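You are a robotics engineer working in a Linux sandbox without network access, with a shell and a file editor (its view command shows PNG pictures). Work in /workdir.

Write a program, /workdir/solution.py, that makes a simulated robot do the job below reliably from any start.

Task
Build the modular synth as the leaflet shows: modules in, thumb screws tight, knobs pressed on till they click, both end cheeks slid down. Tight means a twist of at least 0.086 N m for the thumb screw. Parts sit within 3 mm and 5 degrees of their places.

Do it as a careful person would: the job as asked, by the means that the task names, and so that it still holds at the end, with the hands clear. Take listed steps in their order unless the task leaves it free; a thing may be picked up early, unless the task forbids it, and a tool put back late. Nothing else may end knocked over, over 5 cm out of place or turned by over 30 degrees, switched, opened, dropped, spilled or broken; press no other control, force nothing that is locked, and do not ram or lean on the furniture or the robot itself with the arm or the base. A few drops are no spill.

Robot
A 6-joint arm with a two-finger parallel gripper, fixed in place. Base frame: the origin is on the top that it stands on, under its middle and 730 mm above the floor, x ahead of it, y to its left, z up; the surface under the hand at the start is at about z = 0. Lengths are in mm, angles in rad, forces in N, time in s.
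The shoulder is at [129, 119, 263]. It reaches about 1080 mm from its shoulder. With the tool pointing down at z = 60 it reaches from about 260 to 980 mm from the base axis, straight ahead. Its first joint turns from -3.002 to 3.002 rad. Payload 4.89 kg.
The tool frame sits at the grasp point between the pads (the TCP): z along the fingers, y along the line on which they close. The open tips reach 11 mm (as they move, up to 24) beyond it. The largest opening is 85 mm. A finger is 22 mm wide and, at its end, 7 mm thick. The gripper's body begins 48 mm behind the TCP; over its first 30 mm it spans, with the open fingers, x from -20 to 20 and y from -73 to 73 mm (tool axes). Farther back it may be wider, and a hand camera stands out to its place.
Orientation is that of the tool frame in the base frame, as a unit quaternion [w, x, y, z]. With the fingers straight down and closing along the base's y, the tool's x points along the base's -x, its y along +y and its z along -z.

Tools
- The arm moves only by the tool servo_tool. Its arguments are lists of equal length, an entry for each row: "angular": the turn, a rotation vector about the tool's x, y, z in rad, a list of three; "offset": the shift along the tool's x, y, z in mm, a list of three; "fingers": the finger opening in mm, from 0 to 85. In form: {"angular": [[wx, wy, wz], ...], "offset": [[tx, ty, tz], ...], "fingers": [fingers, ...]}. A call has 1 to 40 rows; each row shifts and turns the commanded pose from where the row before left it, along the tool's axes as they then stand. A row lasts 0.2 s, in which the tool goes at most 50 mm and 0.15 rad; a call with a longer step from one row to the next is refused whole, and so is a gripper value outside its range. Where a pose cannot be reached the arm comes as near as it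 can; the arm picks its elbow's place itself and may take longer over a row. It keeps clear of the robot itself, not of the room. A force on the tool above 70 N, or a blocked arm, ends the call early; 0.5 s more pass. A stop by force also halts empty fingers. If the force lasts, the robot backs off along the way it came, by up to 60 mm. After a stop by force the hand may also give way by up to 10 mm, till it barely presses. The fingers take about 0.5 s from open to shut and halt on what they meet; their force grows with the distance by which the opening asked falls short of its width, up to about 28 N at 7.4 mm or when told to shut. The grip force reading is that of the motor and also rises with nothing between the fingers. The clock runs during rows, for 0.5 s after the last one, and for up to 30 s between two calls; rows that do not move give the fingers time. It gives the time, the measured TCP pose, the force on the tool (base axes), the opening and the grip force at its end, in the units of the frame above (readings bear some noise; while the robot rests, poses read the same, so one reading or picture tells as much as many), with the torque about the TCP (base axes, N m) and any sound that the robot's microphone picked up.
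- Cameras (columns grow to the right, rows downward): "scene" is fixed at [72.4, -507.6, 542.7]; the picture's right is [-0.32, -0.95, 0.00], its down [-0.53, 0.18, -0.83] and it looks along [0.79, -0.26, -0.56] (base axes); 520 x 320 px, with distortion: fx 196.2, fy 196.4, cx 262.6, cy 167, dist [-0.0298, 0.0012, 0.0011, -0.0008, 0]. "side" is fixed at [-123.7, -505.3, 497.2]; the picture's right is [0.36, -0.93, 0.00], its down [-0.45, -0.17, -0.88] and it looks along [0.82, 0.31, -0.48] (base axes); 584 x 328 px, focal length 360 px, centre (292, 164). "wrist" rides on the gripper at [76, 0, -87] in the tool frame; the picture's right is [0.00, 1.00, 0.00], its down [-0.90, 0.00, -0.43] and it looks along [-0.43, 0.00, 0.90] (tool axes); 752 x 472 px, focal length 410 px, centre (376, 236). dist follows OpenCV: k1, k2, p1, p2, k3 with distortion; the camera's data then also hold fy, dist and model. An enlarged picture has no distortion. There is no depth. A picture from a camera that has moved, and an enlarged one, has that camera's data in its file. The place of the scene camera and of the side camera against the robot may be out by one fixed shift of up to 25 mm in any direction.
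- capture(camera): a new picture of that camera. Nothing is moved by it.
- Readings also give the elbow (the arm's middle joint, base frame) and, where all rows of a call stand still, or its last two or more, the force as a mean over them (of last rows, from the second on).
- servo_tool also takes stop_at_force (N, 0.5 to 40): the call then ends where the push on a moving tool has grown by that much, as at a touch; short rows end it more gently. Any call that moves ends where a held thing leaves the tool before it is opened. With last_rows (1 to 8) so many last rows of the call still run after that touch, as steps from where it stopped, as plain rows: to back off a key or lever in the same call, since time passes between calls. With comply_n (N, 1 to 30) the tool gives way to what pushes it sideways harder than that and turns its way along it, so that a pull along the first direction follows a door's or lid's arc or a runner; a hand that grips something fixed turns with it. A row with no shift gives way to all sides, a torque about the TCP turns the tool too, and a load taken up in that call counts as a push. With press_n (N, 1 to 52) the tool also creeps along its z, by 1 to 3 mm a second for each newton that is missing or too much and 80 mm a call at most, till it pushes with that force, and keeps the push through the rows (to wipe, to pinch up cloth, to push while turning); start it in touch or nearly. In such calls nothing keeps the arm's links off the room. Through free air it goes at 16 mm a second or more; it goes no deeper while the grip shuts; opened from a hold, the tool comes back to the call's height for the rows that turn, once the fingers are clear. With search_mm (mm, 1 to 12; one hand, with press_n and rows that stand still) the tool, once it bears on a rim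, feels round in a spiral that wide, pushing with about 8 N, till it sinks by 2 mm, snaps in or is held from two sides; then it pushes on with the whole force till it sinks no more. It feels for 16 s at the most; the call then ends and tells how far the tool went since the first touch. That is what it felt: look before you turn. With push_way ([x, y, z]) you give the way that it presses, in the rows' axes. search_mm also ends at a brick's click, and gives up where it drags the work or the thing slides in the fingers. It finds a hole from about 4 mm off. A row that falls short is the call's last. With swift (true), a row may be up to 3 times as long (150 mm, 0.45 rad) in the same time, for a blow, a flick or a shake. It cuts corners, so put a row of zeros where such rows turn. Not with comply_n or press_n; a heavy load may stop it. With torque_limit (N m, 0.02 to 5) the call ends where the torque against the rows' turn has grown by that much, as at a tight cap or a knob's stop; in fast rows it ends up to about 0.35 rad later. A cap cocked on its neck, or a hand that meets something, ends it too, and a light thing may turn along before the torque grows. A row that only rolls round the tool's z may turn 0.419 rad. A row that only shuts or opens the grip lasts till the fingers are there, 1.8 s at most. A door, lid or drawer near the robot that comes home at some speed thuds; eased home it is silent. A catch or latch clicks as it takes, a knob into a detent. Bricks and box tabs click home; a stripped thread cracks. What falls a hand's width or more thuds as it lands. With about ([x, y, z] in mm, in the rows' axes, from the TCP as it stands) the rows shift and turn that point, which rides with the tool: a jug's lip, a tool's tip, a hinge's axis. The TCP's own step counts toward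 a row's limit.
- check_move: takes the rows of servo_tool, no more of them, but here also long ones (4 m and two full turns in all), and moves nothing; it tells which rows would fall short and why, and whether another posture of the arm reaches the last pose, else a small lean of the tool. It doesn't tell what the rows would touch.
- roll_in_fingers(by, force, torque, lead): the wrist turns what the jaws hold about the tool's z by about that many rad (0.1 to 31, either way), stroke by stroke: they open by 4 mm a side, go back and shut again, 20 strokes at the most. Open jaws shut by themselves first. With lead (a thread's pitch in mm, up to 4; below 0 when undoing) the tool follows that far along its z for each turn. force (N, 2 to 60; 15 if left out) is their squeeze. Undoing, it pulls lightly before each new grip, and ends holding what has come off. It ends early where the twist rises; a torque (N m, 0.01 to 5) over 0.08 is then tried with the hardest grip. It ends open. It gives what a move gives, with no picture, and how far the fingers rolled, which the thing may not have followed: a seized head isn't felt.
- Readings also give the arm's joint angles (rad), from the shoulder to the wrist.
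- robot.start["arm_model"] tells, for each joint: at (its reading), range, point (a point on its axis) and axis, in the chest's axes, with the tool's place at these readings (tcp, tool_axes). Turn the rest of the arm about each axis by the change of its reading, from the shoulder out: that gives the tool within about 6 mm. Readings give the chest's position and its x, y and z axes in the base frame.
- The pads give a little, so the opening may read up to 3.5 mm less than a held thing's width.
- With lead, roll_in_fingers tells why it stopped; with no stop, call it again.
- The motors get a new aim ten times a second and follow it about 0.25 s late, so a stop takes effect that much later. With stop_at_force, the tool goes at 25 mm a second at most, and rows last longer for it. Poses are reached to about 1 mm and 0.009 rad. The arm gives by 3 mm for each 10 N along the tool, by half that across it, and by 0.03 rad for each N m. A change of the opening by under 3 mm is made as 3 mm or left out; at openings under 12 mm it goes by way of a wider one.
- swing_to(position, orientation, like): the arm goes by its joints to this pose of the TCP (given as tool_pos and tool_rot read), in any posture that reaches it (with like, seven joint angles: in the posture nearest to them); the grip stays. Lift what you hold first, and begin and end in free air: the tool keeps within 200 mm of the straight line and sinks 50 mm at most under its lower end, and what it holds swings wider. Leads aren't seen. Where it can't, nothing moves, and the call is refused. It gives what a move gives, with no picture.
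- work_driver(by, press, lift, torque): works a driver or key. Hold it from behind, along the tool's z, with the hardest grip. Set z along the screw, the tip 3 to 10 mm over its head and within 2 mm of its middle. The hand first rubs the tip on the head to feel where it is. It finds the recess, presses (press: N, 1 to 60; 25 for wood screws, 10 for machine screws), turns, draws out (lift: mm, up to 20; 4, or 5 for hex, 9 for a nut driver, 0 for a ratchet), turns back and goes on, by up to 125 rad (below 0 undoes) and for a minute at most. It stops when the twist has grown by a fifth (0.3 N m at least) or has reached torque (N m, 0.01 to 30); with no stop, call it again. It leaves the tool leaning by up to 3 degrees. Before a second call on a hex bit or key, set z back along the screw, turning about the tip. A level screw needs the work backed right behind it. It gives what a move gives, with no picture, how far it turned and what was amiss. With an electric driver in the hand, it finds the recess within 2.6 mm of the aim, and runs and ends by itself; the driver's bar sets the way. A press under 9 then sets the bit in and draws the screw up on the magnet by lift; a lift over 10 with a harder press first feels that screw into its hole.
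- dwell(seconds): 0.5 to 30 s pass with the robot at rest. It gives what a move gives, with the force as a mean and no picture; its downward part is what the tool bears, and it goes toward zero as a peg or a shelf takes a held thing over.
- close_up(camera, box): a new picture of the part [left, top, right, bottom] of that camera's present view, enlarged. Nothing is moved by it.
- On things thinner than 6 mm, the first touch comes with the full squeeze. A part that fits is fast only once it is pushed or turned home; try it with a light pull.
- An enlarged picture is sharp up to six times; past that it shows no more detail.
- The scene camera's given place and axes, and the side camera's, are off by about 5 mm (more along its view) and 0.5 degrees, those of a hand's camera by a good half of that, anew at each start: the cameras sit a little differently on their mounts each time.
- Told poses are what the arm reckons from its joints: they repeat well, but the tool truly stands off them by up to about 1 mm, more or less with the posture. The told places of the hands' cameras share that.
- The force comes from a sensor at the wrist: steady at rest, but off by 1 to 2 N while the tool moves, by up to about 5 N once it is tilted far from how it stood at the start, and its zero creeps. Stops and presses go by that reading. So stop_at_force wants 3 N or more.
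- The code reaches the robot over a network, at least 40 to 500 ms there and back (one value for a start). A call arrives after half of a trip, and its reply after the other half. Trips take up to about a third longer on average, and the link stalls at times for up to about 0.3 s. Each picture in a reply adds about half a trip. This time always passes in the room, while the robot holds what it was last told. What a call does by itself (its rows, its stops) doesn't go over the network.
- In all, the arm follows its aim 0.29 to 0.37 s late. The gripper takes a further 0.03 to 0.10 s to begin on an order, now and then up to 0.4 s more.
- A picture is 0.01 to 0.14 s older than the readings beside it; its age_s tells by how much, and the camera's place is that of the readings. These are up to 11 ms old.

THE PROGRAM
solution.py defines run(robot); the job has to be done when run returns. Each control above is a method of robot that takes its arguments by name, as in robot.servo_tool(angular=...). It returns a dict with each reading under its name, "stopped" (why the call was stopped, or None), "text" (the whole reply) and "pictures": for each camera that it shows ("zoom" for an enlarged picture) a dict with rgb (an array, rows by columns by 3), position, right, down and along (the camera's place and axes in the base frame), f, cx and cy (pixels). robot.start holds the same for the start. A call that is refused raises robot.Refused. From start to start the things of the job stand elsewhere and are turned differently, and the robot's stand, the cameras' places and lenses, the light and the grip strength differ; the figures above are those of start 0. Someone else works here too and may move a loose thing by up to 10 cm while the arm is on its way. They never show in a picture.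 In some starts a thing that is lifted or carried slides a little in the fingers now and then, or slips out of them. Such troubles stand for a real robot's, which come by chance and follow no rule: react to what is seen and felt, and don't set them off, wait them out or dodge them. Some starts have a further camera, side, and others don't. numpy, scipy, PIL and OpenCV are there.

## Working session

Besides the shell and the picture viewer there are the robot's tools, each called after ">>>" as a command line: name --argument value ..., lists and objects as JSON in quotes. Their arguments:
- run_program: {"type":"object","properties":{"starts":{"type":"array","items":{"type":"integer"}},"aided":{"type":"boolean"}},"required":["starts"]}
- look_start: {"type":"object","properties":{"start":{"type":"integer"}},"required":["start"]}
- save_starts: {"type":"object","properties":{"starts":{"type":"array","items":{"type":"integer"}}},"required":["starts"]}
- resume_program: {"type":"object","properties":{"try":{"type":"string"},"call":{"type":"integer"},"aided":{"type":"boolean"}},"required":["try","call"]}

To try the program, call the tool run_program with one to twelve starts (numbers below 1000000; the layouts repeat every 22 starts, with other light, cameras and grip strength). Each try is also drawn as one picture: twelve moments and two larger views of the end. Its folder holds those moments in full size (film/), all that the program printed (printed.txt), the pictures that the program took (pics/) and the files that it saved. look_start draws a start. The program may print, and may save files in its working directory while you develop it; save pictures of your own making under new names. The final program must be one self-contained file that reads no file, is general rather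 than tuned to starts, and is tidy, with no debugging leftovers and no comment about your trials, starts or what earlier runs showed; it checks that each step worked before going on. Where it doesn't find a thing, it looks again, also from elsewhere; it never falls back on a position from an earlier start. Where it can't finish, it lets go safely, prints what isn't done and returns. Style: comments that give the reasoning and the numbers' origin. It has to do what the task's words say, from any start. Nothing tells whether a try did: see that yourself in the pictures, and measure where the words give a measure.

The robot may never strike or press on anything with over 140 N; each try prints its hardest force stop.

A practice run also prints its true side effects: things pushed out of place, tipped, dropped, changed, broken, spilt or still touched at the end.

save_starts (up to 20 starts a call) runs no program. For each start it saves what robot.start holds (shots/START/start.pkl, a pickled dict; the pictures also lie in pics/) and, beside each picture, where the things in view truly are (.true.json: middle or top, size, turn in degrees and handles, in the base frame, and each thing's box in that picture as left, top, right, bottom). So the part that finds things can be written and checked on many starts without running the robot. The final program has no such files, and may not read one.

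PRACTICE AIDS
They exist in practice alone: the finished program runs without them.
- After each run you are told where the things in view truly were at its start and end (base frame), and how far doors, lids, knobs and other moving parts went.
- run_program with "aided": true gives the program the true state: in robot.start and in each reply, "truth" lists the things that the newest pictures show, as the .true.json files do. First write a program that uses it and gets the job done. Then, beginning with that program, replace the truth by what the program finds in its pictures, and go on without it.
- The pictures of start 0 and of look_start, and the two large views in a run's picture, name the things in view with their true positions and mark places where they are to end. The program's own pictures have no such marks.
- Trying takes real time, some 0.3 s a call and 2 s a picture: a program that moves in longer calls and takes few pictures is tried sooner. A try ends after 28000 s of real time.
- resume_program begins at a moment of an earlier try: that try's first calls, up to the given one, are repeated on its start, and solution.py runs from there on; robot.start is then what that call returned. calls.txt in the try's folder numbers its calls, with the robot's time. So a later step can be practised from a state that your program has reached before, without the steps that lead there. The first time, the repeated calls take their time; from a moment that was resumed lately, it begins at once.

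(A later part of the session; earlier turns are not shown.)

```bash
cd /workdir && ls && wc -l src/*.py && cat build.py && cat ed.py
```

```text
base.py
build.py
c0.npy
data
dev_collect.py
dev_tail.py
dv.py
e1.py
e2.py
ed.py
ev.py
geo0.py
lg.sh
mont.py
p.py
pics
py
rs.py
runs
shots
solution.py
src
st1.py
start0
t1.py
t10.py
t11.py
t12.py
t13.py
t14.py
t15.py
t16.py
t17.py
t18.py
t19.py
t2.py
t20.py
t3.py
t4.py
t5.py
t6.py
t7.py
t8.py
t9.py
tools_truth.py
v
x1.py
x2.py
x3.py
x4.py
     9 src/00_head.py
   140 src/10_geometry.py
   276 src/20_shapes.py
   258 src/30_fit.py
   284 src/40_survey.py
   429 src/50_plan.py
    98 src/60_arm.py
   509 src/70_job.py
  2003 total
"""build.py [final | only=N | state=path]"""
import sys,glob,base64,pickle,re
src=''.join(open(f).read() for f in sorted(glob.glob('/workdir/src/*.py')))
a=dict(x.split('=') if '=' in x else (x,1) for x in sys.argv[1:])
if 'final' not in a:
    st=start=None
    if 'state' in a:
        st=base64.b64encode(open(a['state'],'rb').read()).decode()
        s=pickle.load(open('/workdir/shots/0/start.pkl','rb')); w=dict(s['pictures']['wrist']); import numpy as np; w['rgb']=w['rgb'][:2,:2]
        start=base64.b64encode(pickle.dumps(dict(arm_model=s['arm_model'],pictures={'wrist':w}))).decode()
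    names=[n for n in re.findall(r'    def (\w+)\(',src[src.index('class Builder'):]) if n not in ('__init__','travel','aim','pictures_from','look_at','candidates','at','review','work','find_view')]
    src+=f"\n_STATE={st!r}\n_START={start!r}\n_ONLY={int(a.get('only',0))}\n_WRAP={names!r}\n"+open('/workdir/dev_tail.py').read()
open('/workdir/solution.py','w').write(src); compile(src,'s','exec')
def sub(f,a,b,n=1):
    f='/workdir/src/'+f; s=open(f).read(); assert a in s,(f,a); open(f,'w').write(s.replace(a,b,n))
def cut(f,a,b,new):
    f='/workdir/src/'+f; s=open(f).read(); i=s.index(a); j=s.index(b,i) if b else len(s); open(f,'w').write(s[:i]+new+s[j:])
G,SH,FI,SU,PL,AR,JO='10_geometry.py','20_shapes.py','30_fit.py','40_survey.py','50_plan.py','60_arm.py','70_job.py'
```

```bash
cd /workdir && cat src/00_head.py src/10_geometry.py src/20_shapes.py
```

```text
"""Builds the modular synth: four modules, four thumb screws, eight knobs and two end cheeks.

Only the wrist camera is used. An overview from ten places finds the parts by their colours; each one is
then measured from close by, by laying the edges of its known shape on the picture. A planner picks a
grasp that also works at the part's seat, and where there is none, it first sets the part down in a free
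place. Part and seat are measured together just before they meet, the last millimetres go by touch, and
every step is checked before the next one begins. After any mishap the table is looked over anew.
"""

import collections
import contextlib
import copy
import functools
import heapq
import itertools

import cv2
import numpy as np
from scipy import ndimage, optimize, spatial
from scipy.spatial.transform import Rotation

X, Y, Z = np.eye(3)
DEG = np.pi / 180


class Trouble(Exception):
    """A step did not work. The message says which, and what was seen or felt."""


class Lost(Trouble):
    """A thing is not where it was last seen."""


class Blocked(Trouble):
    """The arm cannot get to where it is sent."""


# ------------------------------------------------------------------------------------------------
# Poses: 4 x 4 matrices, lengths in mm
# ------------------------------------------------------------------------------------------------

def pose(axes=np.eye(3), place=(0, 0, 0)):
    matrix = np.eye(4)
    matrix[:3, :3], matrix[:3, 3] = axes, place
    return matrix


def shift(place):
    return pose(place=place)


def turn(vector):
    return pose(Rotation.from_rotvec(vector).as_matrix())


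def flat(x, y, yaw, z=0.0):
    """The pose of a thing that stands level."""
    return shift((x, y, z)) @ turn(yaw * Z)


def inverse(frame):
    return pose(frame[:3, :3].T, -frame[:3, :3].T @ frame[:3, 3])


def apply(frame, points):
    return np.asarray(points, float) @ frame[:3, :3].T + frame[:3, 3]


def unit(vectors):
    return vectors / np.maximum(np.linalg.norm(vectors, axis=-1, keepdims=True), 1e-9)


def yaw_of(frame):
    return np.arctan2(frame[1, 0], frame[0, 0])


def heading(angle):
    return np.array([np.cos(angle), np.sin(angle), 0.0])


def turn_between(first, second):
    """The rotation vector from one pose to another, in the first one's axes."""
    return Rotation.from_matrix(first[:3, :3].T @ second[:3, :3]).as_rotvec()


def distance(first, second):
    return np.linalg.norm(first[:3, 3] - second[:3, 3])


def downward(yaw, pitch=0.0, roll=0.0):
    """Tool axes with the fingers down and the camera looking towards yaw.

    A positive pitch swings the fingertips back towards the camera's side, which puts the camera on top.
    """
    return turn(yaw * Z) @ pose(np.diag([-1.0, 1.0, -1.0])) @ turn(pitch * Y) @ turn(roll * X)


class Kinematics:
    """The arm in closed form: a turning base, three parallel joints and two more at the wrist."""

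    def __init__(self, start):
        model = start["arm_model"]
        points, axes = np.array(model["point"]), np.array(model["axis"])
        tcp, across = np.array(model["tcp"]), axes[1]
        wrist = points[6] + axes[6] * ((points[5] - points[6]) @ axes[6])
        self.shoulder = points[0] + start["chest position"]
        self.upper, self.fore, self.link = (
            np.linalg.norm(np.cross(far - near, across))
            for near, far in ((points[1], points[3]), (points[3], points[4]), (points[4], wrist)))
        self.sideways = (wrist - points[0]) @ across
        self.tool = np.linalg.norm(tcp - wrist)
        self.ranges = np.delete(model["range"], 2, axis=0)     # the third entry is a dummy joint

    def chain(self, joints):
        """The tool's pose, the elbow, the forearm's end and the arm's sideways direction."""
        base, lift, bend, pitch, swing, roll = joints
        out, across = heading(base), heading(base + np.pi / 2)
        elbow = self.shoulder + self.upper * (np.sin(lift) * out + np.cos(lift) * Z)
        end = elbow + self.fore * (np.sin(lift + bend) * out + np.cos(lift + bend) * Z)
        frame = turn(base * Z) @ turn((lift + bend - pitch) * Y)
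        wrist = end + self.link * frame[:3, 0] + self.sideways * across
        frame = frame @ turn((np.pi / 2 - swing) * X) @ downward(-roll)
        return pose(frame[:3, :3], wrist + self.tool * frame[:3, 2]), elbow, end, across

    def solve(self, tool):
        """Joint angles for a tool pose in the start's posture, or None if there are none to spare."""
        along = tool[:3, 2]
        wrist = tool[:3, 3] - self.tool * along - self.shoulder
        radius = np.hypot(wrist[0], wrist[1])
        if radius < 1.2 * self.sideways:
            return None
        base = np.arctan2(wrist[1], wrist[0]) - np.arcsin(self.sideways / radius)
        out, across = heading(base), heading(base + np.pi / 2)
        swing = np.arccos(np.clip(along @ across, -1, 1))
        lean = np.arctan2(-along @ out, -along[2])
        ahead, up = wrist @ out - self.link * np.cos(lean), wrist[2] + self.link * np.sin(lean)
        cosine = (ahead ** 2 + up ** 2 - self.upper ** 2 - self.fore ** 2) / (2 * self.upper * self.fore)
        if abs(cosine) > 1 or np.sin(swing) < 0.3:
            return None
        bend = np.arccos(cosine)
        lift = np.arctan2(ahead, up) - np.arctan2(self.fore * np.sin(bend), self.upper + self.fore * cosine)
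        back = -(np.cos(lean) * out - np.sin(lean) * Z)
        roll = np.arctan2(np.cross(along, back) @ tool[:3, 0], back @ tool[:3, 0])
        joints = np.array([base, lift, bend, lift + bend - lean, swing, roll])
        # The elbow needs more room than the rest: nearly straight, it swings far for a millimetre, and
        # folded, it brings the wrist against the shoulder.
        spare = np.array([0.05, 0.05, 0.13, 0.05, 0.05, 0.08])
        inside = (joints > self.ranges[:, 0] + spare) & (joints < self.ranges[:, 1] - spare)
        return joints if inside.all() else None


# ------------------------------------------------------------------------------------------------
# Shapes: the kit's parts and the hand, as measured in close pictures from several sides
# ------------------------------------------------------------------------------------------------

def box(xs, ys, zs, is_round=False):
    low, high = np.sort([xs, ys, zs]).T
    return [*(low + high) / 2, *(high - low) / 2, is_round]


def rod(radius, zs, x=0.0, y=0.0):
    return box((x - radius, x + radius), (y - radius, y + radius), zs, True)


def span(half):
    return -half, half


def line(first, second, step=3.0):
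    """Edge samples are rows of a point and the edge's direction there."""
    first, second = np.array(first, float), np.array(second, float)
    count = max(1, round(np.linalg.norm(second - first) / step))
    points = first + np.outer((np.arange(count) + 0.5) / count, second - first)
    return np.c_[points, np.tile(unit(second - first), (count, 1))]


def path(corners, step=3.0):
    return np.vstack([line(first, second, step) for first, second in zip(corners, corners[1:])])


def oblong(xs, ys, z, step=3.0):
    return path([(xs[i], ys[j], z) for i, j in ((0, 0), (1, 0), (1, 1), (0, 1), (0, 0))], step)


def circle(radius, z, x=0.0, y=0.0, count=16):
    angles = (np.arange(count) + 0.5) * 2 * np.pi / count
    cos, sin = np.cos(angles), np.sin(angles)
    return np.c_[x + radius * cos, y + radius * sin, np.full(count, z), -sin, cos, np.zeros(count)]


class Shape:
    """Solids (boxes and rods along z) for touching and hiding, and the edges that a camera sees.

    Some outlines depend on the line of sight: flanks lists (radius, from, to) for round things, and
    rounding is the radius of the edges of a block that shows no sharp edge but its silhouette. The
    edges in under lie in deep shadow unless the thing has toppled and is seen from its side or below.
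    """

    def __init__(self, solids, edges=(np.zeros((0, 6)),), flanks=(), rounding=0.0, under=()):
        self.solids = solids = np.array(solids, float)
        self.middles, self.halves, self.is_round = solids[:, :3], solids[:, 3:6], solids[:, 6] > 0
        self.edges, self.flanks, self.rounding, self.under = np.vstack(edges), flanks, rounding, under
        self.low, self.high = (self.middles - self.halves).min(axis=0), (self.middles + self.halves).max(axis=0)
        self.middle, self.radius = (self.low + self.high) / 2, np.linalg.norm(self.high - self.low) / 2
        self.bulk = np.average(self.middles, axis=0, weights=self.halves.prod(axis=1))

    def gap(self, points):
        """The distance from each point to the nearest solid, below zero inside."""
        offsets = np.abs(points[:, None] - self.middles)
        beyond = offsets - self.halves
        radial = np.hypot(offsets[..., 0], offsets[..., 1]) - self.halves[:, 0]
        beyond[..., 0] = np.where(self.is_round, radial, beyond[..., 0])
        beyond[..., 1] = np.where(self.is_round, -np.inf, beyond[..., 1])
        outside = np.linalg.norm(np.maximum(beyond, 0), axis=2)
        return (outside + np.minimum(beyond.max(axis=2), 0)).min(axis=1)

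    def hides(self, eye, points, swell):
        """Which points lie behind the solids, grown by swell, as seen from eye."""
        rays, start, halves = (points - eye)[:, None] + 1e-9, eye - self.middles, self.halves + swell
        first, second = (-halves - start) / rays, (halves - start) / rays
        enter, leave = np.minimum(first, second).max(axis=2), np.maximum(first, second).min(axis=2)
        square = (rays[..., :2] ** 2).sum(axis=2)
        nearest = -(rays[..., :2] * start[:, :2]).sum(axis=2) / square
        chord = nearest ** 2 - ((start[:, :2] ** 2).sum(axis=1) - halves[:, 0] ** 2) / square
        chord = np.where(self.is_round, np.sign(chord) * np.sqrt(np.abs(chord)), np.inf)
        enter, leave = np.maximum(enter, nearest - chord), np.minimum(leave, nearest + chord)
        return (np.maximum(enter, 0) < np.minimum(leave, 1)).any(axis=1)

    def outline(self, eye):
        """The edge samples that the shape itself does not hide from eye."""
        edges = [self.edges, *(self.under if unit(eye - self.middle)[2] < 0.4 else ())]
        for radius, low, high in self.flanks:
            reach = np.hypot(eye[0], eye[1])
            for side in (-1, 1) if reach > 2 * radius else ():
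                x, y, _ = radius * heading(np.arctan2(eye[1], eye[0]) + side * np.arccos(radius / reach))
                edges.append(line((x, y, low), (x, y, high), step=0.8))
        for along, first, second in (np.roll(np.eye(3), roll, axis=0) for roll in range(3) if self.rounding):
            core = self.halves[0] - self.rounding
            for one, other in itertools.product((first, -first), (second, -second)):
                middle = self.middles[0] + (one + other) * core
                if (one @ (eye - middle)) * (other @ (eye - middle)) < 0:
                    out = unit(np.cross(along, eye - middle))
                    middle = middle + self.rounding * out * np.sign(out @ (one + other))
                    edges.append(line(middle - along * core, middle + along * core, step=2))
        edges = np.vstack(edges)
        return edges[~self.hides(eye, edges[:, :3], -0.25 - 0.3 * self.rounding)]

    def skin(self, index, step):
        """Points about step apart all over one solid."""
        half = self.halves[index]
        axes = [np.linspace(-size, size, int(np.ceil(2 * size / step)) + 1) for size in half]
        points = np.stack(np.meshgrid(*axes), axis=-1).reshape(-1, 3)
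        points = points[(np.abs(points) > half - 1e-6).any(axis=1)]
        if self.is_round[index]:
            points[:, :2] *= half[0] / np.maximum(np.hypot(points[:, :1], points[:, 1:2]), half[0])
        return points + self.middles[index]

    def points(self):
        return np.vstack([self.skin(index, max(self.radius / 7, 4)) for index in range(len(self.solids))])


# The skiff: x along its rails, y towards the rear rail, which has the threaded holes.
BAYS = (-76.95, -25.65, 25.65, 76.95)
RAIL_TOP, RAIL_END, FLOOR_TOP = 52.0, 106.7, 7.0
HOLE_Y, SHAFT_Y, JACK = 58.9, 25.0, (16.0, -51.0)
SKIFF = Shape(
    [box(span(RAIL_END), span(68.8), (0, RAIL_TOP)), box(span(124), span(69), (0, FLOOR_TOP)),
     box(span(113.2), span(24), (0, 49.5))],
    [oblong(span(RAIL_END), (side * 51.2, side * 68.8), RAIL_TOP) for side in (-1, 1)]
    + [circle(1.9, RAIL_TOP, x, HOLE_Y, count=10) for x in BAYS])

# A module: a can under a panel with a handle and two shafts. Its y is the skiff's once it is seated.
PANEL_TOP, PANEL_THICK = 28.0, 2.0
MODULE = Shape(
    [box(span(25.15), span(64.2), (PANEL_TOP - PANEL_THICK, PANEL_TOP)), box(span(22), span(50), (0, 26.5)),
     box(span(6), span(11), (27, 47.5))]
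    + [rod(radius, (27, top), 0, y) for y in span(SHAFT_Y) for radius, top in ((3, 43), (5.5, 31))]
    + [rod(4, (27, 30.7), x, JACK[1]) for x in span(JACK[0])],
    [oblong(span(25.15), span(64.2), PANEL_TOP)]
    + [circle(radius, PANEL_TOP, 0, y, count=24) for y in span(SHAFT_Y) for radius in (10.6, 12.5)]
    + [circle(2.5, PANEL_TOP, 0, y, count=10) for y in span(HOLE_Y)]
    + [circle(radius, 30.7, x, JACK[1], count=10) for x in span(JACK[0]) for radius in (1.6, 3.9)],
    under=[oblong(span(21.7), span(49.7), z) for z in (0.3, PANEL_TOP - PANEL_THICK)] + [oblong(span(5.7), span(10.7), 47.2)]
    + [line((x, y, 1), (x, y, 25)) for x in span(21.6) for y in span(49.6)])
MODULE_SEATED = RAIL_TOP - (PANEL_TOP - PANEL_THICK)


@functools.cache
def skiff_with(modules):
    """The skiff and its first modules as one shape, for their panels hide most of its own edges."""
    offsets = [np.array([x, 0, MODULE_SEATED, 0, 0, 0, 0]) for x in BAYS[:modules]]
    return Shape(np.vstack([SKIFF.solids, *(MODULE.solids + offset for offset in offsets)]),
                 [SKIFF.edges, *(MODULE.edges + offset[:6] for offset in offsets)])


# An end cheek: its slot opens downward and towards -x.
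CHEEK_HALF, CHEEK_TOP, SLOT_HALF = 8.0, 56.0, 21.0
CHEEK = Shape(
    [box(span(CHEEK_HALF), span(68.8), (0.4, CHEEK_TOP - 0.4))],
    [line((-CHEEK_HALF, y, 0), (-CHEEK_HALF, y, 44), step=2) for y in span(SLOT_HALF)]
    + [line((-CHEEK_HALF, -SLOT_HALF, 46), (-CHEEK_HALF, SLOT_HALF, 46), step=2)]
    + [line((-6.5, y, CHEEK_TOP - 0.7), (6.5, y, CHEEK_TOP - 0.7), step=0.7) for y in span(68.7)], rounding=1.5)

# A thumb screw stands on its tip: shank, collar and knurled head.
SCREW = Shape(
    [rod(1.8, (0, 10.5)), rod(4.9, (10, 14.5)), rod(7.9, (14, 23.8))],
    [circle(7.9, 14, count=32), circle(7.7, 23.8, count=32), circle(4.9, 10, count=20), circle(0.85, 0, count=8)],
    [(1.8, 1.5, 10), (4.9, 10, 14), (7.9, 14, 23.5)])

KNOB_TOP = 17.0
KNOB = Shape(
    [rod(9.5, (0, 15.4)), rod(8, (15, KNOB_TOP))],
    [circle(9.5, 0, count=32), circle(9.5, 15.4, count=32), circle(8, KNOB_TOP, count=32), circle(3.2, 0, count=24)],
    [(9.5, 0, 15.4)])


def resting(shape, degrees, axis=Y):
    """A shape's pose on the table when it is tipped over by so much, with its bulk above the origin."""
    tipped = turn(degrees * DEG * axis)
    x, y, _ = apply(tipped, shape.bulk)
    return shift((-x, -y, -apply(tipped, shape.points)[:, 2].min())) @ tipped


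# How each part can come to rest, by stages. From the first it can be taken to its seat, and each other
# one is a quarter turn of the hand or less from the one before. The angles follow from the solids.
RESTS = {
    MODULE: [[resting(MODULE, angle) for angle in angles] for angles in ((0,), span(83), (*span(134.5), 180))],
    CHEEK: [[resting(CHEEK, 0)], [resting(CHEEK, angle, X) for angle in span(90)],
            [resting(CHEEK, angle) for angle in (*span(90), 180)]],
    SCREW: [[resting(SCREW, angle)] for angle in (90, 180)],
    KNOB: [[resting(KNOB, angle)] for angle in (0, 90, 180)],
}

# A wooden strip, in whose holes screws may stand.
STRIP_TOP, STRIP_HOLES = 18.0, (-75.0, -25.0, 25.0, 75.0)
STRIP = Shape(
    [box(span(100), span(17.8), (0, STRIP_TOP))],
    [oblong(span(100), span(17.8), STRIP_TOP)] + [circle(2.5, STRIP_TOP, x, count=8) for x in STRIP_HOLES])

# A leaflet's sheet, from the middle of its lower edge. It leans back by 30 degrees on a hollow stand.
LEAFLET_HALF, LEAFLET_LENGTH, LEAFLET_LEAN, LEAFLET_FOOT = 210.0, 304.0, 30 * DEG, 195.0
LEAFLET = Shape(
    [box(span(LEAFLET_HALF), (-4, 0), (0, LEAFLET_LENGTH)), box(span(LEAFLET_HALF - 20), (-100, 0), (0, LEAFLET_LENGTH))],
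    [path([(x, 0, z) for x, z in ((-LEAFLET_HALF, LEAFLET_LENGTH), (-LEAFLET_HALF, 0), (LEAFLET_HALF, 0),
                                  (LEAFLET_HALF, LEAFLET_LENGTH))], step=8)])

PAD_HALF, PAD_THICK = 11.0, 7.0


def tip_depth(opening):
    """How far the fingertips reach beyond the TCP. They swing on links of 57 mm, farthest near 10 mm."""
    return 24 - 57.15 + np.sqrt(57.15 ** 2 - (opening / 2 - 4.9) ** 2)


class Hand:
    """The gripper, its camera and the last wrist joint in the tool frame, at one opening."""

    def __init__(self, opening):
        tip, inner = tip_depth(opening), opening / 2
        # Each solid with the room that it has to keep and the spacing of the points that stand for it.
        parts = [(box(span(20), span(40), (-95, -46)), 5, 15), (rod(38, (-135, -78)), 6, 14),
                 (rod(40, (-200, -135)), 10, 20), (box((36, 99), span(13), (-120, -83)), 6, 12),
                 (box((-56, -36), span(20), (-126, -82)), 6, 14)]
        for side in (-1, 1):
            def finger(half, near, far, zs):
                return box(span(half), (side * near, side * far), zs)
            parts += [(finger(PAD_HALF, inner, inner + PAD_THICK, (tip - 37.5, tip)), 0.7, 5),
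                      (finger(7.5, inner + PAD_THICK, inner + 13.5, (tip - 40, tip - 4.5)), 1.2, 6),
                      (finger(14, inner, inner + 33, (tip - 58, tip - 39)), 3, 10),
                      (finger(14, 35, 62 + opening / 8, (-85, tip - 55)), 4, 15)]
        self.shape = Shape([solid for solid, _, _ in parts])
        skins = [self.shape.skin(index, step) for index, (_, _, step) in enumerate(parts)]
        self.points = np.vstack(skins)
        self.room = np.concatenate([np.full(len(skin), part[1]) for skin, part in zip(skins, parts)])
        # Only the fingers may go so low that they could meet a small thing that was overlooked.
        self.floor = self.room + 20 * (self.room > 3)
        # What can come between the camera and the work: the fingers, with their links' front edges.
        self.fingers = Shape([solid for solid, _, _ in parts[5:]])


@functools.cache
def hand_at(opening):
    return Hand(opening)


class Thing:
    """A named shape at a pose."""

    def __init__(self, name, shape, frame):
        self.name, self.shape, self.frame = name, shape, frame

    def at(self, frame):
        return Thing(self.name, self.shape, frame)

    @property
    def middle(self):
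        return apply(self.frame, self.shape.middle)

    @property
    def bulk(self):
        return apply(self.frame, self.shape.bulk)

    @property
    def points(self):
        return apply(self.frame, self.shape.points)

    @property
    def stage(self):
        """At which stage of RESTS a part is. One that leans on something is past them all."""
        up = self.frame[2, :3]
        up = np.array([-np.hypot(up[0], up[1]), 0, up[2]]) if self.shape.flanks else up
        stages = [stage for stage, rests in enumerate(RESTS[self.shape]) for rest in rests if rest[2, :3] @ up > 0.99]
        return 0 if up[2] > 0.99 else min(stages, default=len(RESTS[self.shape]))

    def gap(self, points):
        return self.shape.gap(apply(inverse(self.frame), points))

    def hides(self, eye, points, swell):
        into = inverse(self.frame)
        return self.shape.hides(apply(into, eye), apply(into, points), swell)

    def outline(self, eye):
        edges = self.shape.outline(apply(inverse(self.frame), eye))
        return apply(self.frame, edges[:, :3]), edges[:, 3:] @ self.frame[:3, :3].T
```

```bash
cd /workdir && cat src/50_plan.py
```

```text
# ------------------------------------------------------------------------------------------------
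# Planning: where the hand can go, and how it can hold a part both where it lies and where it belongs
# ------------------------------------------------------------------------------------------------

# Where each shape can be gripped: the middle of the grip, the axis of closing (None for any way
# across a round thing), the width, how far below that middle the pads may end, and a cost.
GRIPS = {
    MODULE: [((0, 0, 38), X, 12, (7,), 0.0), ((0, 0, 41), Y, 22, (9, 6), 0.8)],
    CHEEK: [((0, y, 49), X, 16, (8,), abs(y) / 60) for y in (-8, 8, -24, 24, -42, 42)],
    SCREW: [((0, 0, 21), None, 16, (7, 4), 0.0), ((0, 0, 12), Z, 24, (7,), 1.0)],
    KNOB: [((0, 0, 10), None, 19, (6, 4), 0.0), ((0, 0, 8.5), Z, 17, (7,), 1.0)],
}

# A module on its side is stood up by its handle's upper corner; any deeper, the fingers meet the shafts.
CORNER_GRIPS = [((x, 0, 45.5), Y, 22, (5, 4), 0.0) for x in span(3)]

PITCHES = np.array([0, 6, -6, 12, -12, 24, -24, 35, -35, 45, -45, 54, -54]) * DEG

# The robot's own base plate, and the space beside it that no camera has looked into.
STAND = Thing("stand", Shape([box((-200, 165), span(225), (0, 110)), box((-400, 70), (-900, 0), (0, 300))]), np.eye(4))

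# The forearm and the wrist are about 80 mm thick; this radius keeps a little room round them. From its
# own parts, the robot stays farther away.
BALL, OWN_ROOM = 52.0, 62.0

# Nothing loose is higher than the skiff with its knobs, 75 mm, wherever someone may have put it.
CLEAR_HEIGHT = 90.0

# A pose high over the middle of the table, from which every other one is easy to get to.
HUB = shift((550, -180, 330)) @ downward(-0.4)

# A place for a part: its pose, how far above that the fingers let go, the turns that do as well, and
# the sine of the least angle at which the camera has to look down on it.
Place = collections.namedtuple("Place", "frame let_go leeway sight", defaults=[-1.0])
Grasp = collections.namedtuple("Grasp", "tool hover lifted opening width held askew")


class World:
    """All that is known to stand on the table, and the questions that a move has to ask of it."""

    def __init__(self, kinematics):
        self.kinematics = kinematics
        self.room = self.skiff = self.strip = None
        self.loose, self.filled = [], []
        # Tool poses that the arm failed to get to, whatever was in the way.
        self.barred = []
        # A module has a little play in its bay, and takes its shafts and its hole along.
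        self.offsets = collections.defaultdict(pose)

    @property
    def modules(self):
        return sum(seat.shape is MODULE for seat in self.filled)

    @property
    def assembly(self):
        return Thing("skiff", skiff_with(self.modules), self.skiff.frame)

    def wanted(self, seats):
        return [seat.name for seat in seats if seat not in self.filled]

    def around_assembly(self):
        return self.loose + [self.seated(seat) for seat in self.filled if seat.shape is not MODULE]

    def seated(self, seat):
        # A screw has to pass both the panel's hole and the rail's.
        offset = between(pose(), self.offsets[seat.host or seat], 0.5 if seat.shape is SCREW else 1)
        return Thing(seat.name, seat.shape, self.skiff.frame @ offset @ seat.frame)

    def place_of(self, seat):
        # Seen at less than 12 degrees, a hole in a panel shrinks to a line.
        return Place(self.seated(seat).frame, seat.way[-1][1], spins(24 if seat.shape.flanks else 1), np.sin(12 * DEG))

    def things(self, but=None):
        known = [self.room and self.room.leaflet, self.skiff, self.strip, *self.loose]
        return [thing for thing in known if thing and thing is not but] + [
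            self.seated(seat) for seat in self.filled if seat is not but]

    def arm_balls(self, joints):
        """The middles of balls that stand for the upper arm, the forearm and the wrist's two elbows."""
        tool, elbow, end, across = self.kinematics.chain(joints)
        aside = self.kinematics.sideways * across
        knee, wrist = end + aside, tool[:3, 3] - self.kinematics.tool * tool[:3, 2]
        return (np.linspace(self.kinematics.shoulder, elbow, 8) + aside,
                np.array([*np.linspace(elbow, end, 8)[2:], end - 25 * across]),
                np.array([end + 60 * across, knee, knee - 25 * unit(wrist - knee), wrist, wrist - 25 * tool[:3, 2]]))

    def spare(self, tool, opening, things, held=None, ease=0.0):
        """By how much the arm, the hand and what it holds clear everything, up to 15 mm.

        The robot keeps clear of itself anyway, so on the way it may come closer to itself by ease.
        """
        joints = self.kinematics.solve(tool)
        if joints is None or any(distance(tool, bad) < 20 and np.linalg.norm(turn_between(tool, bad)) < 0.2 for bad in self.barred):
            return -np.inf
        hand = hand_at(round(opening))
        points, room = apply(tool, hand.points), hand.room
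        upper, fore, wrist = self.arm_balls(joints)
        balls = np.vstack([fore, wrist])
        own = min(spatial.distance.cdist(upper, points).min() - OWN_ROOM / 2, spatial.distance.cdist(fore, points).min(),
                  STAND.gap(balls).min())
        least = min(15.0, own - OWN_ROOM + ease, (points[:, 2] - hand.floor).min())
        if held is not None:
            points = np.vstack([points, apply(tool @ held.frame, held.shape.points)])
            room = np.r_[room, np.full(len(held.shape.points), 1.5)]
        least = min(least, (STAND.gap(points[points[:, 0] < 200]) - 5).min(initial=np.inf))
        if self.room:
            least = min(least, (points[:, 2] - self.room.height(points) - room).min())
        points, room = np.vstack([points, balls]), np.r_[room, np.full(len(balls), BALL)]
        if self.room:
            walls = np.minimum(self.room.far - points[:, 0], points[:, 1] - self.room.side) - 3
            least = min(least, (np.minimum(walls, points[:, 2]) - room).min())
        low = points[:, 2] - room
        for thing in things:
            middle = thing.middle
            near = low < middle[2] + thing.shape.radius + 15
            near[near] = np.linalg.norm(points[near] - middle, axis=1) < thing.shape.radius + room[near] + 15
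            if least >= 0 and near.any():
                least = min(least, (thing.gap(points[near]) - room[near]).min())
        return least

    def spare_along(self, poses, opening, things, held=None, ease=0.0):
        least = np.inf
        for tool in poses:
            least = min(least, self.spare(tool, opening, things, held, ease))
            if least < 0:
                break
        return least

    def sweep(self, joints, goal, step):
        """Poses at most step mm apart that take the joints evenly to a goal."""
        target = self.kinematics.solve(goal)
        for count in itertools.count(max(1, int(distance(self.kinematics.chain(joints)[0], goal) / step))):
            poses = [self.kinematics.chain(between)[0] for between in np.linspace(joints, target, count + 1)]
            if all(distance(*pair) < step and np.linalg.norm(turn_between(*pair)) < 0.14 for pair in zip(poses, poses[1:])):
                return poses[1:-1] + [goal]

    def raised(self, tool, opening, held, height):
        """The pose straight above, with all of the hand over a height; drawn in where reach demands."""
        lowest = apply(tool, hand_at(round(opening)).points)[:, 2].min()
        if held is not None:
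            lowest = min(lowest, apply(tool @ held.frame, held.shape.points)[:, 2].min())
        for inward in (0, 15, 40, 80, 140):
            above = shift(max(height - lowest, 0) * Z - inward * unit(tool[:3, 3] * (1, 1, 0))) @ tool
            if self.kinematics.solve(above) is not None:
                return above
        return None

    def route(self, tool, joints, goal, opening, held):
        """Poses that lead up, across and down to a goal without touching anything."""
        things = self.things()
        if self.kinematics.solve(goal) is None:
            raise Blocked("a pose is out of reach")
        # Where the hand starts among things, it is enough that rising makes matters no worse.
        at_start = min(self.spare(tool, opening, things, held, 5) - 1, 0)
        for height in (CLEAR_HEIGHT, 170, 280):
            first, last = (self.raised(end, opening, held, height) for end in (tool, goal))
            if first is None or last is None:
                continue
            up, down = straight(tool, first, 30), straight(last, goal, 22)
            if (min((self.spare(row, opening, things, held, 5) for row in up), default=0) < at_start
                    or self.spare_along(down[:-1], opening, things, held, 5) < 0):
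                continue
            # The way across keeps 4 mm to spare, unless one of its ends has less.
            needed = np.clip(min(self.spare(end, opening, things, held, 9) for end in (first, last)) - 1, 0, 4)
            # A slanting hand that spins would sweep its camera through the forearm; an upright one does not.
            # Near a wall, the hand has room to turn only once it is drawn in.
            for stops in ([last], [righted(last), last], [righted(first), righted(last), last], [HUB, last],
                          [drawn_in(first), drawn_in(last), last], [drawn_in(first), HUB, drawn_in(last), last]):
                starts = [self.kinematics.solve(stop) for stop in [first, *stops]]
                starts[0] = starts[0] if up else joints
                if any(start is None for start in starts):
                    continue
                across = [row for start, stop in zip(starts, stops) for row in self.sweep(start, stop, 45)]
                halves = [between(*pair, 0.5) for pair in zip(across, across[1:])]
                if self.spare_along(across[1:-1] + halves, opening, things, held, 9) >= needed:
                    return up + across + down
        raise Blocked("there is no free way for the arm")

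    def views(self, thing, away):
        """Free poses from which the camera sees a thing, clear above the fingertips, with their worth."""
        things, outward = self.things(), np.arctan2(thing.middle[1], thing.middle[0])
        others = [other for other in things if distance(other.frame, thing.frame) > 0.1]
        for aside, pitch in itertools.product(np.arange(-2.5, 2.6, 0.5), (0.05, -0.3, -0.6)):
            tool = aimed_at(thing.middle, outward + aside, pitch, away)
            if self.spare(tool, 85, things) >= 10:
                eye = apply(tool, CAMERA_AT)
                seen = in_sight(eye, thing.outline(eye)[0], thing, others).mean()
                yield tool, unit(thing.middle - eye), seen - 0.03 * abs(aside) + 0.05 * pitch

    def ways_to(self, place, held, width, things, enough=np.inf):
        """Tool poses that set a held thing in a place, with their spare room, the best first."""
        found = []
        for tool, fall in poses_for(place, held, width):
            above = [shift(rise * Z) @ tool for rise in (0, 12, 35, 80)]
            spare = min(self.spare(tool, width, things), self.spare_along(above, width + LET_GO, things))
            if spare >= 0:
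                # A wrist near the middle of its range leaves room to correct the aim.
                found.append((min(spare, 4) - 0.4 * abs(self.kinematics.solve(tool)[5]) - fall, tool))
                if len(found) >= enough:
                    break
        return [tool for _, tool in sorted(found, key=lambda pair: -pair[0])]

    def grasps(self, part, askew, place=None):
        """The grasps that reach a part and lift it without touching anything else, the best first.

        With a place, only those that can turn the part as it has to lie there.
        """
        others, waiting = self.things(but=part), []
        for cost, tool, width, held in sorted(grips_on(part, askew), key=lambda grip: grip[0]):
            while waiting and waiting[0][0] <= cost:
                yield heapq.heappop(waiting)[2]
            if place and next(poses_for(place, held, width), None) is None:
                continue
            if self.spare(tool, width + 6, others) < 0 or self.spare(tool, width, others) < 0:
                continue
            extra = next((extra for extra in (16, 10, 6) if self.spare(tool, width + extra, others + [part]) >= 0), None)
            if extra is None:
                continue
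            back = -tool[:3, 2]
            hover = next((shift(85 * way) @ tool for way in (unit(back + Z), back, Z) if self.spare_along(
                [shift(far * way) @ tool for far in (8, 20, 35, 55, 85)], width + extra, others + [part]) >= 0), None)
            lifted = next((shift(UNSEAT * Z + 70 * way) @ tool for way in (Z, unit(back + Z), back) if self.spare_along(
                [shift(UNSEAT * Z + far * way) @ tool for far in (0, 15, 35, 70)], width, others, held) >= 0), None)
            if hover is not None and lifted is not None:
                cost += 0.02 * (16 - extra) + 0.1 * abs(self.kinematics.solve(tool)[5])
                heapq.heappush(waiting, (cost, id(tool), Grasp(tool, hover, lifted, width + extra, width, held, askew)))
        yield from (grasp for _, _, grasp in sorted(waiting))

    def serves(self, grasp, place, things):
        """Whether the arm can get to a grasp, and with it can set the part in a place."""
        with contextlib.suppress(Blocked):
            return (self.ways_to(place, grasp.held, grasp.width, things, enough=1)
                    and self.route(HUB, self.kinematics.solve(HUB), grasp.hover, grasp.opening, None))
        return False

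    def direct_grasp(self, part, place):
        things = self.things(but=part)
        grasps = itertools.islice(self.grasps(part, False, place), 40 if part.stage == 0 else 0)
        return next((grasp for grasp in grasps if self.serves(grasp, place, things)), None)

    def any_grasps(self, part, place=None):
        return itertools.chain(self.grasps(part, False, place), self.grasps(part, True, place))

    @contextlib.contextmanager
    def without(self, *parts):
        loose, self.loose = self.loose, [thing for thing in self.loose if thing not in parts]
        yield
        self.loose = loose

    def blockers(self, part, place):
        """The loose parts nearby without which a part could be brought nearer to its place."""
        def in_the_way(*others):
            with self.without(*others):
                return self.relay(part, place) is not None

        # The hand and its camera take up about 170 mm round a part.
        gaps = {other: other.gap(part.points).min() for other in self.loose if other is not part and other.name != "clutter"}
        near = sorted((other for other in gaps if gaps[other] < 170), key=gaps.get)
        if not near or not in_the_way(*near):
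            return []
        return [other for other in near if in_the_way(other)] or near

    def free_spots(self, but):
        """Bare places on the table with the most room round them, where the arm works easily."""
        points = level(5, 10).reshape(-1, 3)
        # Wood farther than this from the side wall may be the floor: the table is 800 mm deep.
        bare = self.room.bare & (MAP_Y < self.room.side + 780)[:, None]
        room = np.minimum(CELL * ndimage.distance_transform_edt(bare)[::10, ::10].ravel(), 130)
        for thing in self.things(but):
            room = np.minimum(room, thing.gap(points))
        worth = room - 0.15 * np.abs(np.hypot(points[:, 0], points[:, 1]) - 620) + 0.1 * points[:, 1]
        spots = []
        for index in np.argsort(-worth)[:300]:
            if all(np.linalg.norm(points[index, :2] - spot[:2]) > 70 for spot in spots):
                spots.append(np.r_[points[index, :2], room[index]])
        return spots[:4]

    def stopovers(self, shape, rest, spots):
        """Places on the table, at the spots that have room enough, for a shape that rests in one way."""
        turns = [0] if shape.flanks and abs(rest[2, 2]) > 0.9 else [0, 1, -1, 2, -2, 3, -3, 4]
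        leeway = spins(12 if shape.flanks else 1)
        # A module that is let go within 30 degrees of lying on its side comes to lie so.
        if shape is MODULE and abs(rest[2, 2]) < 0.5:
            leeway += [twisted(pose(), shape.bulk, np.r_[0, 0, 0, angle * Y]) for angle in span(17 * DEG)]
        return [Place(flat(x, y, np.arctan2(y, x) + (4 + eighths) * np.pi / 4) @ rest, 1.0, leeway)
                for x, y, room in spots for eighths in turns if room > shape.radius + 5]

    def leads_on(self, part, place, stopover):
        """Whether a part at a stopover could be taken to its place, or else be turned to an earlier stage."""
        with self.without(part):
            part = part.at(stopover.frame)
            if part.stage == 0:
                return self.direct_grasp(part, place) is not None
            return any(self.moves(part, part.stage - 1, [(*part.bulk[:2], np.inf)], 3))

    def moves(self, part, stage, spots, tries):
        """Pairs of a grasp and a stopover at which it can leave a part resting at a stage."""
        things = self.things(but=part)
        for rest in RESTS[part.shape][stage]:
            stopovers = self.stopovers(part.shape, rest, spots)
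            grasps = list(itertools.islice(self.any_grasps(part, stopovers[0]), tries)) if stopovers else []
            for stopover in stopovers:
                able = (grasp for grasp in grasps if self.serves(grasp, stopover, things))
                yield from ((grasp, stopover) for grasp in itertools.islice(able, 1))

    def relay(self, part, place):
        """A grasp and a stopover that bring a part as much nearer to its place as one move can, or None."""
        spots = self.free_spots(part)
        moves = (move for stage in range(len(RESTS[part.shape]))[:part.stage + 1] for move in self.moves(part, stage, spots, 12))
        return next((move for move in moves if self.leads_on(part, place, move[1])), None)

    def last_resorts(self, part):
        """Places on the table for a part that is to be set down just as it hangs in the hand."""
        hanging = shift(-np.r_[part.middle[:2], part.points[:, 2].min()]) @ part.frame
        for (x, y, _), yaw in itertools.product(self.free_spots(None), np.array([0, 1, -1, 2]) * np.pi / 2):
            yield Place(flat(x, y, yaw) @ hanging, 1.0, spins(1))


CAMERA_AT = np.array([76.3, 0.0, -87.0])
# The line of sight through row 170 of the wrist picture, in tool axes; the fingertips stay below row 290.
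CLEAR_SIGHT = np.array([-np.sin(0.285), 0.0, np.cos(0.285)])
# A screw stands 10 mm deep in the strip, so every lift begins straight up.
UNSEAT = 13.0
# The fingers let go by opening this much more than the part's width.
LET_GO = 8.0


def aimed_at(point, yaw, pitch, away):
    """The tool pose from which the camera sees a point from so far away, clear of the fingers."""
    return shift(point) @ downward(yaw, pitch) @ shift(-CAMERA_AT - away * CLEAR_SIGHT)


def righted(tool):
    """The pose with the same TCP and the fingers swung straight down."""
    axis = np.cross(tool[:3, 2], -Z)
    return twisted(tool, tool[:3, 3], np.r_[0, 0, 0, unit(axis) * np.arccos(np.clip(-tool[2, 2], -1, 1))])


def drawn_in(tool):
    """The pose a quarter of the way to the hub, without a turn."""
    return shift((HUB - tool)[:3, 3] / 4) @ tool


def between(first, second, share):
    moved = first @ turn(share * turn_between(first, second))
    moved[:3, 3] += share * (second[:3, 3] - first[:3, 3])
    return moved


def straight(first, second, step):
    """Poses along a straight line, without the first one; none if the two are the same."""
    rows = max(distance(first, second) / step, np.linalg.norm(turn_between(first, second)) / 0.12)
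    count = int(np.ceil(rows - 1e-6))
    return [between(first, second, (index + 1) / count) for index in range(count)]


def poses_for(place, held, width):
    """The tool poses from which a held thing can be let go into a place, and how far it then falls."""
    hands = [hand_at(round(opening)) for opening in (width, width + LET_GO)]
    for leeway in place.leeway:
        tool = place.frame @ leeway @ inverse(held.frame)
        # The hand slants by 57 degrees at most. A part that it has turned over may have to fall the last
        # bit, for the fingers then end lower than the part does.
        if tool[2, 2] < -0.55 and unit(apply(tool, CAMERA_AT) - place.frame[:3, 3])[2] >= place.sight:
            lowest = min(apply(tool, held.points)[:, 2].min(), *((apply(tool, hand.points)[:, 2] - hand.floor).min() for hand in hands))
            if lowest > -11:
                yield shift(max(place.let_go, 0.3 - lowest) * Z) @ tool, max(-lowest, 0)


def spins(count):
    return [turn(2 * np.pi * index / count * Z) for index in range(count)]


def grip_across(part):
    """A grip like those of GRIPS across the middle of a long part, however it lies."""
    points, across = apply(part.frame, part.shape.points[abs(part.shape.points[:, 1]) < PAD_HALF + 1]), unit(np.cross(part.frame[:3, 1], Z))
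    aside = points @ across
    # The pads have to reach down to the widest place on either side.
    height = min(points[side * aside > (side * aside).max() - 4, 2].mean() for side in (-1, 1))
    middle = part.middle + ((aside.min() + aside.max()) / 2 - part.middle @ across) * across + (height - part.middle[2]) * Z
    return apply(inverse(part.frame), middle), across @ part.frame[:3, :3], np.ptp(aside), (7, 3), 1.0


def grips_on(part, askew):
    """Every way to close the fingers on a resting part: (cost, tool pose, width, the part in the tool).

    Where room or reach runs out, a grip may be askew. The part then swings round to the pads, or
    at least is held well enough to be set down in a better place.
    """
    axes, is_round = part.frame[:3, :3], bool(part.shape.flanks)
    upright = abs(axes[2, 2]) > 0.9
    swivels = (0,) if is_round and upright else (0, 12, -12, 24, -24, 36, -36) if is_round else (0, 10, -10, 20, -20)
    rolls = (0, 7, -7, 14, -14) + (21, -21) * is_round
    slants = list(itertools.product(swivels, rolls))[1:] if askew else [(0, 0)]
    grips = GRIPS[part.shape]
    if not is_round and part.stage > 0 and abs(axes[2, 1]) < 0.7:
        grips = grips + [grip_across(part)] + CORNER_GRIPS * (part.shape is MODULE)
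    for middle, axis, width, depths, cost in grips:
        middle, across = apply(part.frame, middle), unit(np.cross(axes[:, 2], Z)) if axis is None else axes @ axis
        if abs(across[2]) > 0.5:
            continue
        yaws = np.arctan2(across[1], across[0]) + np.array([-0.5, 0.5]) * np.pi
        yaws = np.arange(24) * np.pi / 12 if axis is None and upright else yaws
        depths = np.minimum(depths[:1] if askew else depths, middle[2] - 1)
        for yaw, pitch, depth in itertools.product(yaws, PITCHES, dict.fromkeys(depths)):
            # The pad's lowest corner ends depth under the grip's middle, and at the middle's height
            # the pad reaches equally far ahead of it and behind it.
            slope, ahead = abs(pitch) + 1e-6, heading(yaw) * (1 if pitch <= 0 else -1)
            behind = depth * np.tan(slope)
            centring = (min(depth / np.tan(slope), 2 * PAD_HALF / np.cos(slope) - behind) - behind) / 2
            tips = middle + (PAD_HALF * np.cos(slope) - centring) * ahead + (PAD_HALF * np.sin(slope) - depth) * Z
            square = shift(tips) @ downward(yaw, pitch) @ shift(-tip_depth(width) * Z)
            # The hand rolls with a part that leans sideways.
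            square = twisted(square, middle, np.r_[0, 0, 0, np.cross(square[:3, 1], across) * (square[:3, 1] @ across) * (axis is not None)])
            held = part.at(inverse(square) @ part.frame)
            # A lying screw is best taken at a slant, with the camera on top: a quarter turn then stands
            # it up with the hand slanting the other way, and the camera sees it from the side.
            price = cost + 0.1 * (depths[0] - depth) + 0.2 * max(-pitch, 0) + abs(pitch - 0.9 * (part.shape is SCREW and not upright))
            # The camera sees both ends of a cheek only if its middle is a little to the camera's side.
            price += 0.3 * (part.shape is CHEEK and held.middle[0] < 0)
            for swivel, roll in slants:
                # The lower finger has to stay off the table.
                rise = (width / 2 + 11) * np.sin(abs(roll) * DEG)
                rise = max(rise - (middle[2] - depth - 1), 0) if is_round else rise / 2
                tool = twisted(square, middle, np.r_[rise * Z, roll * DEG * heading(yaw)])
                tool = twisted(tool, middle, np.r_[0, 0, 0, swivel * DEG * Z])
                yield price + (abs(swivel) + 3 * abs(roll)) / 15, tool, width, held
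```

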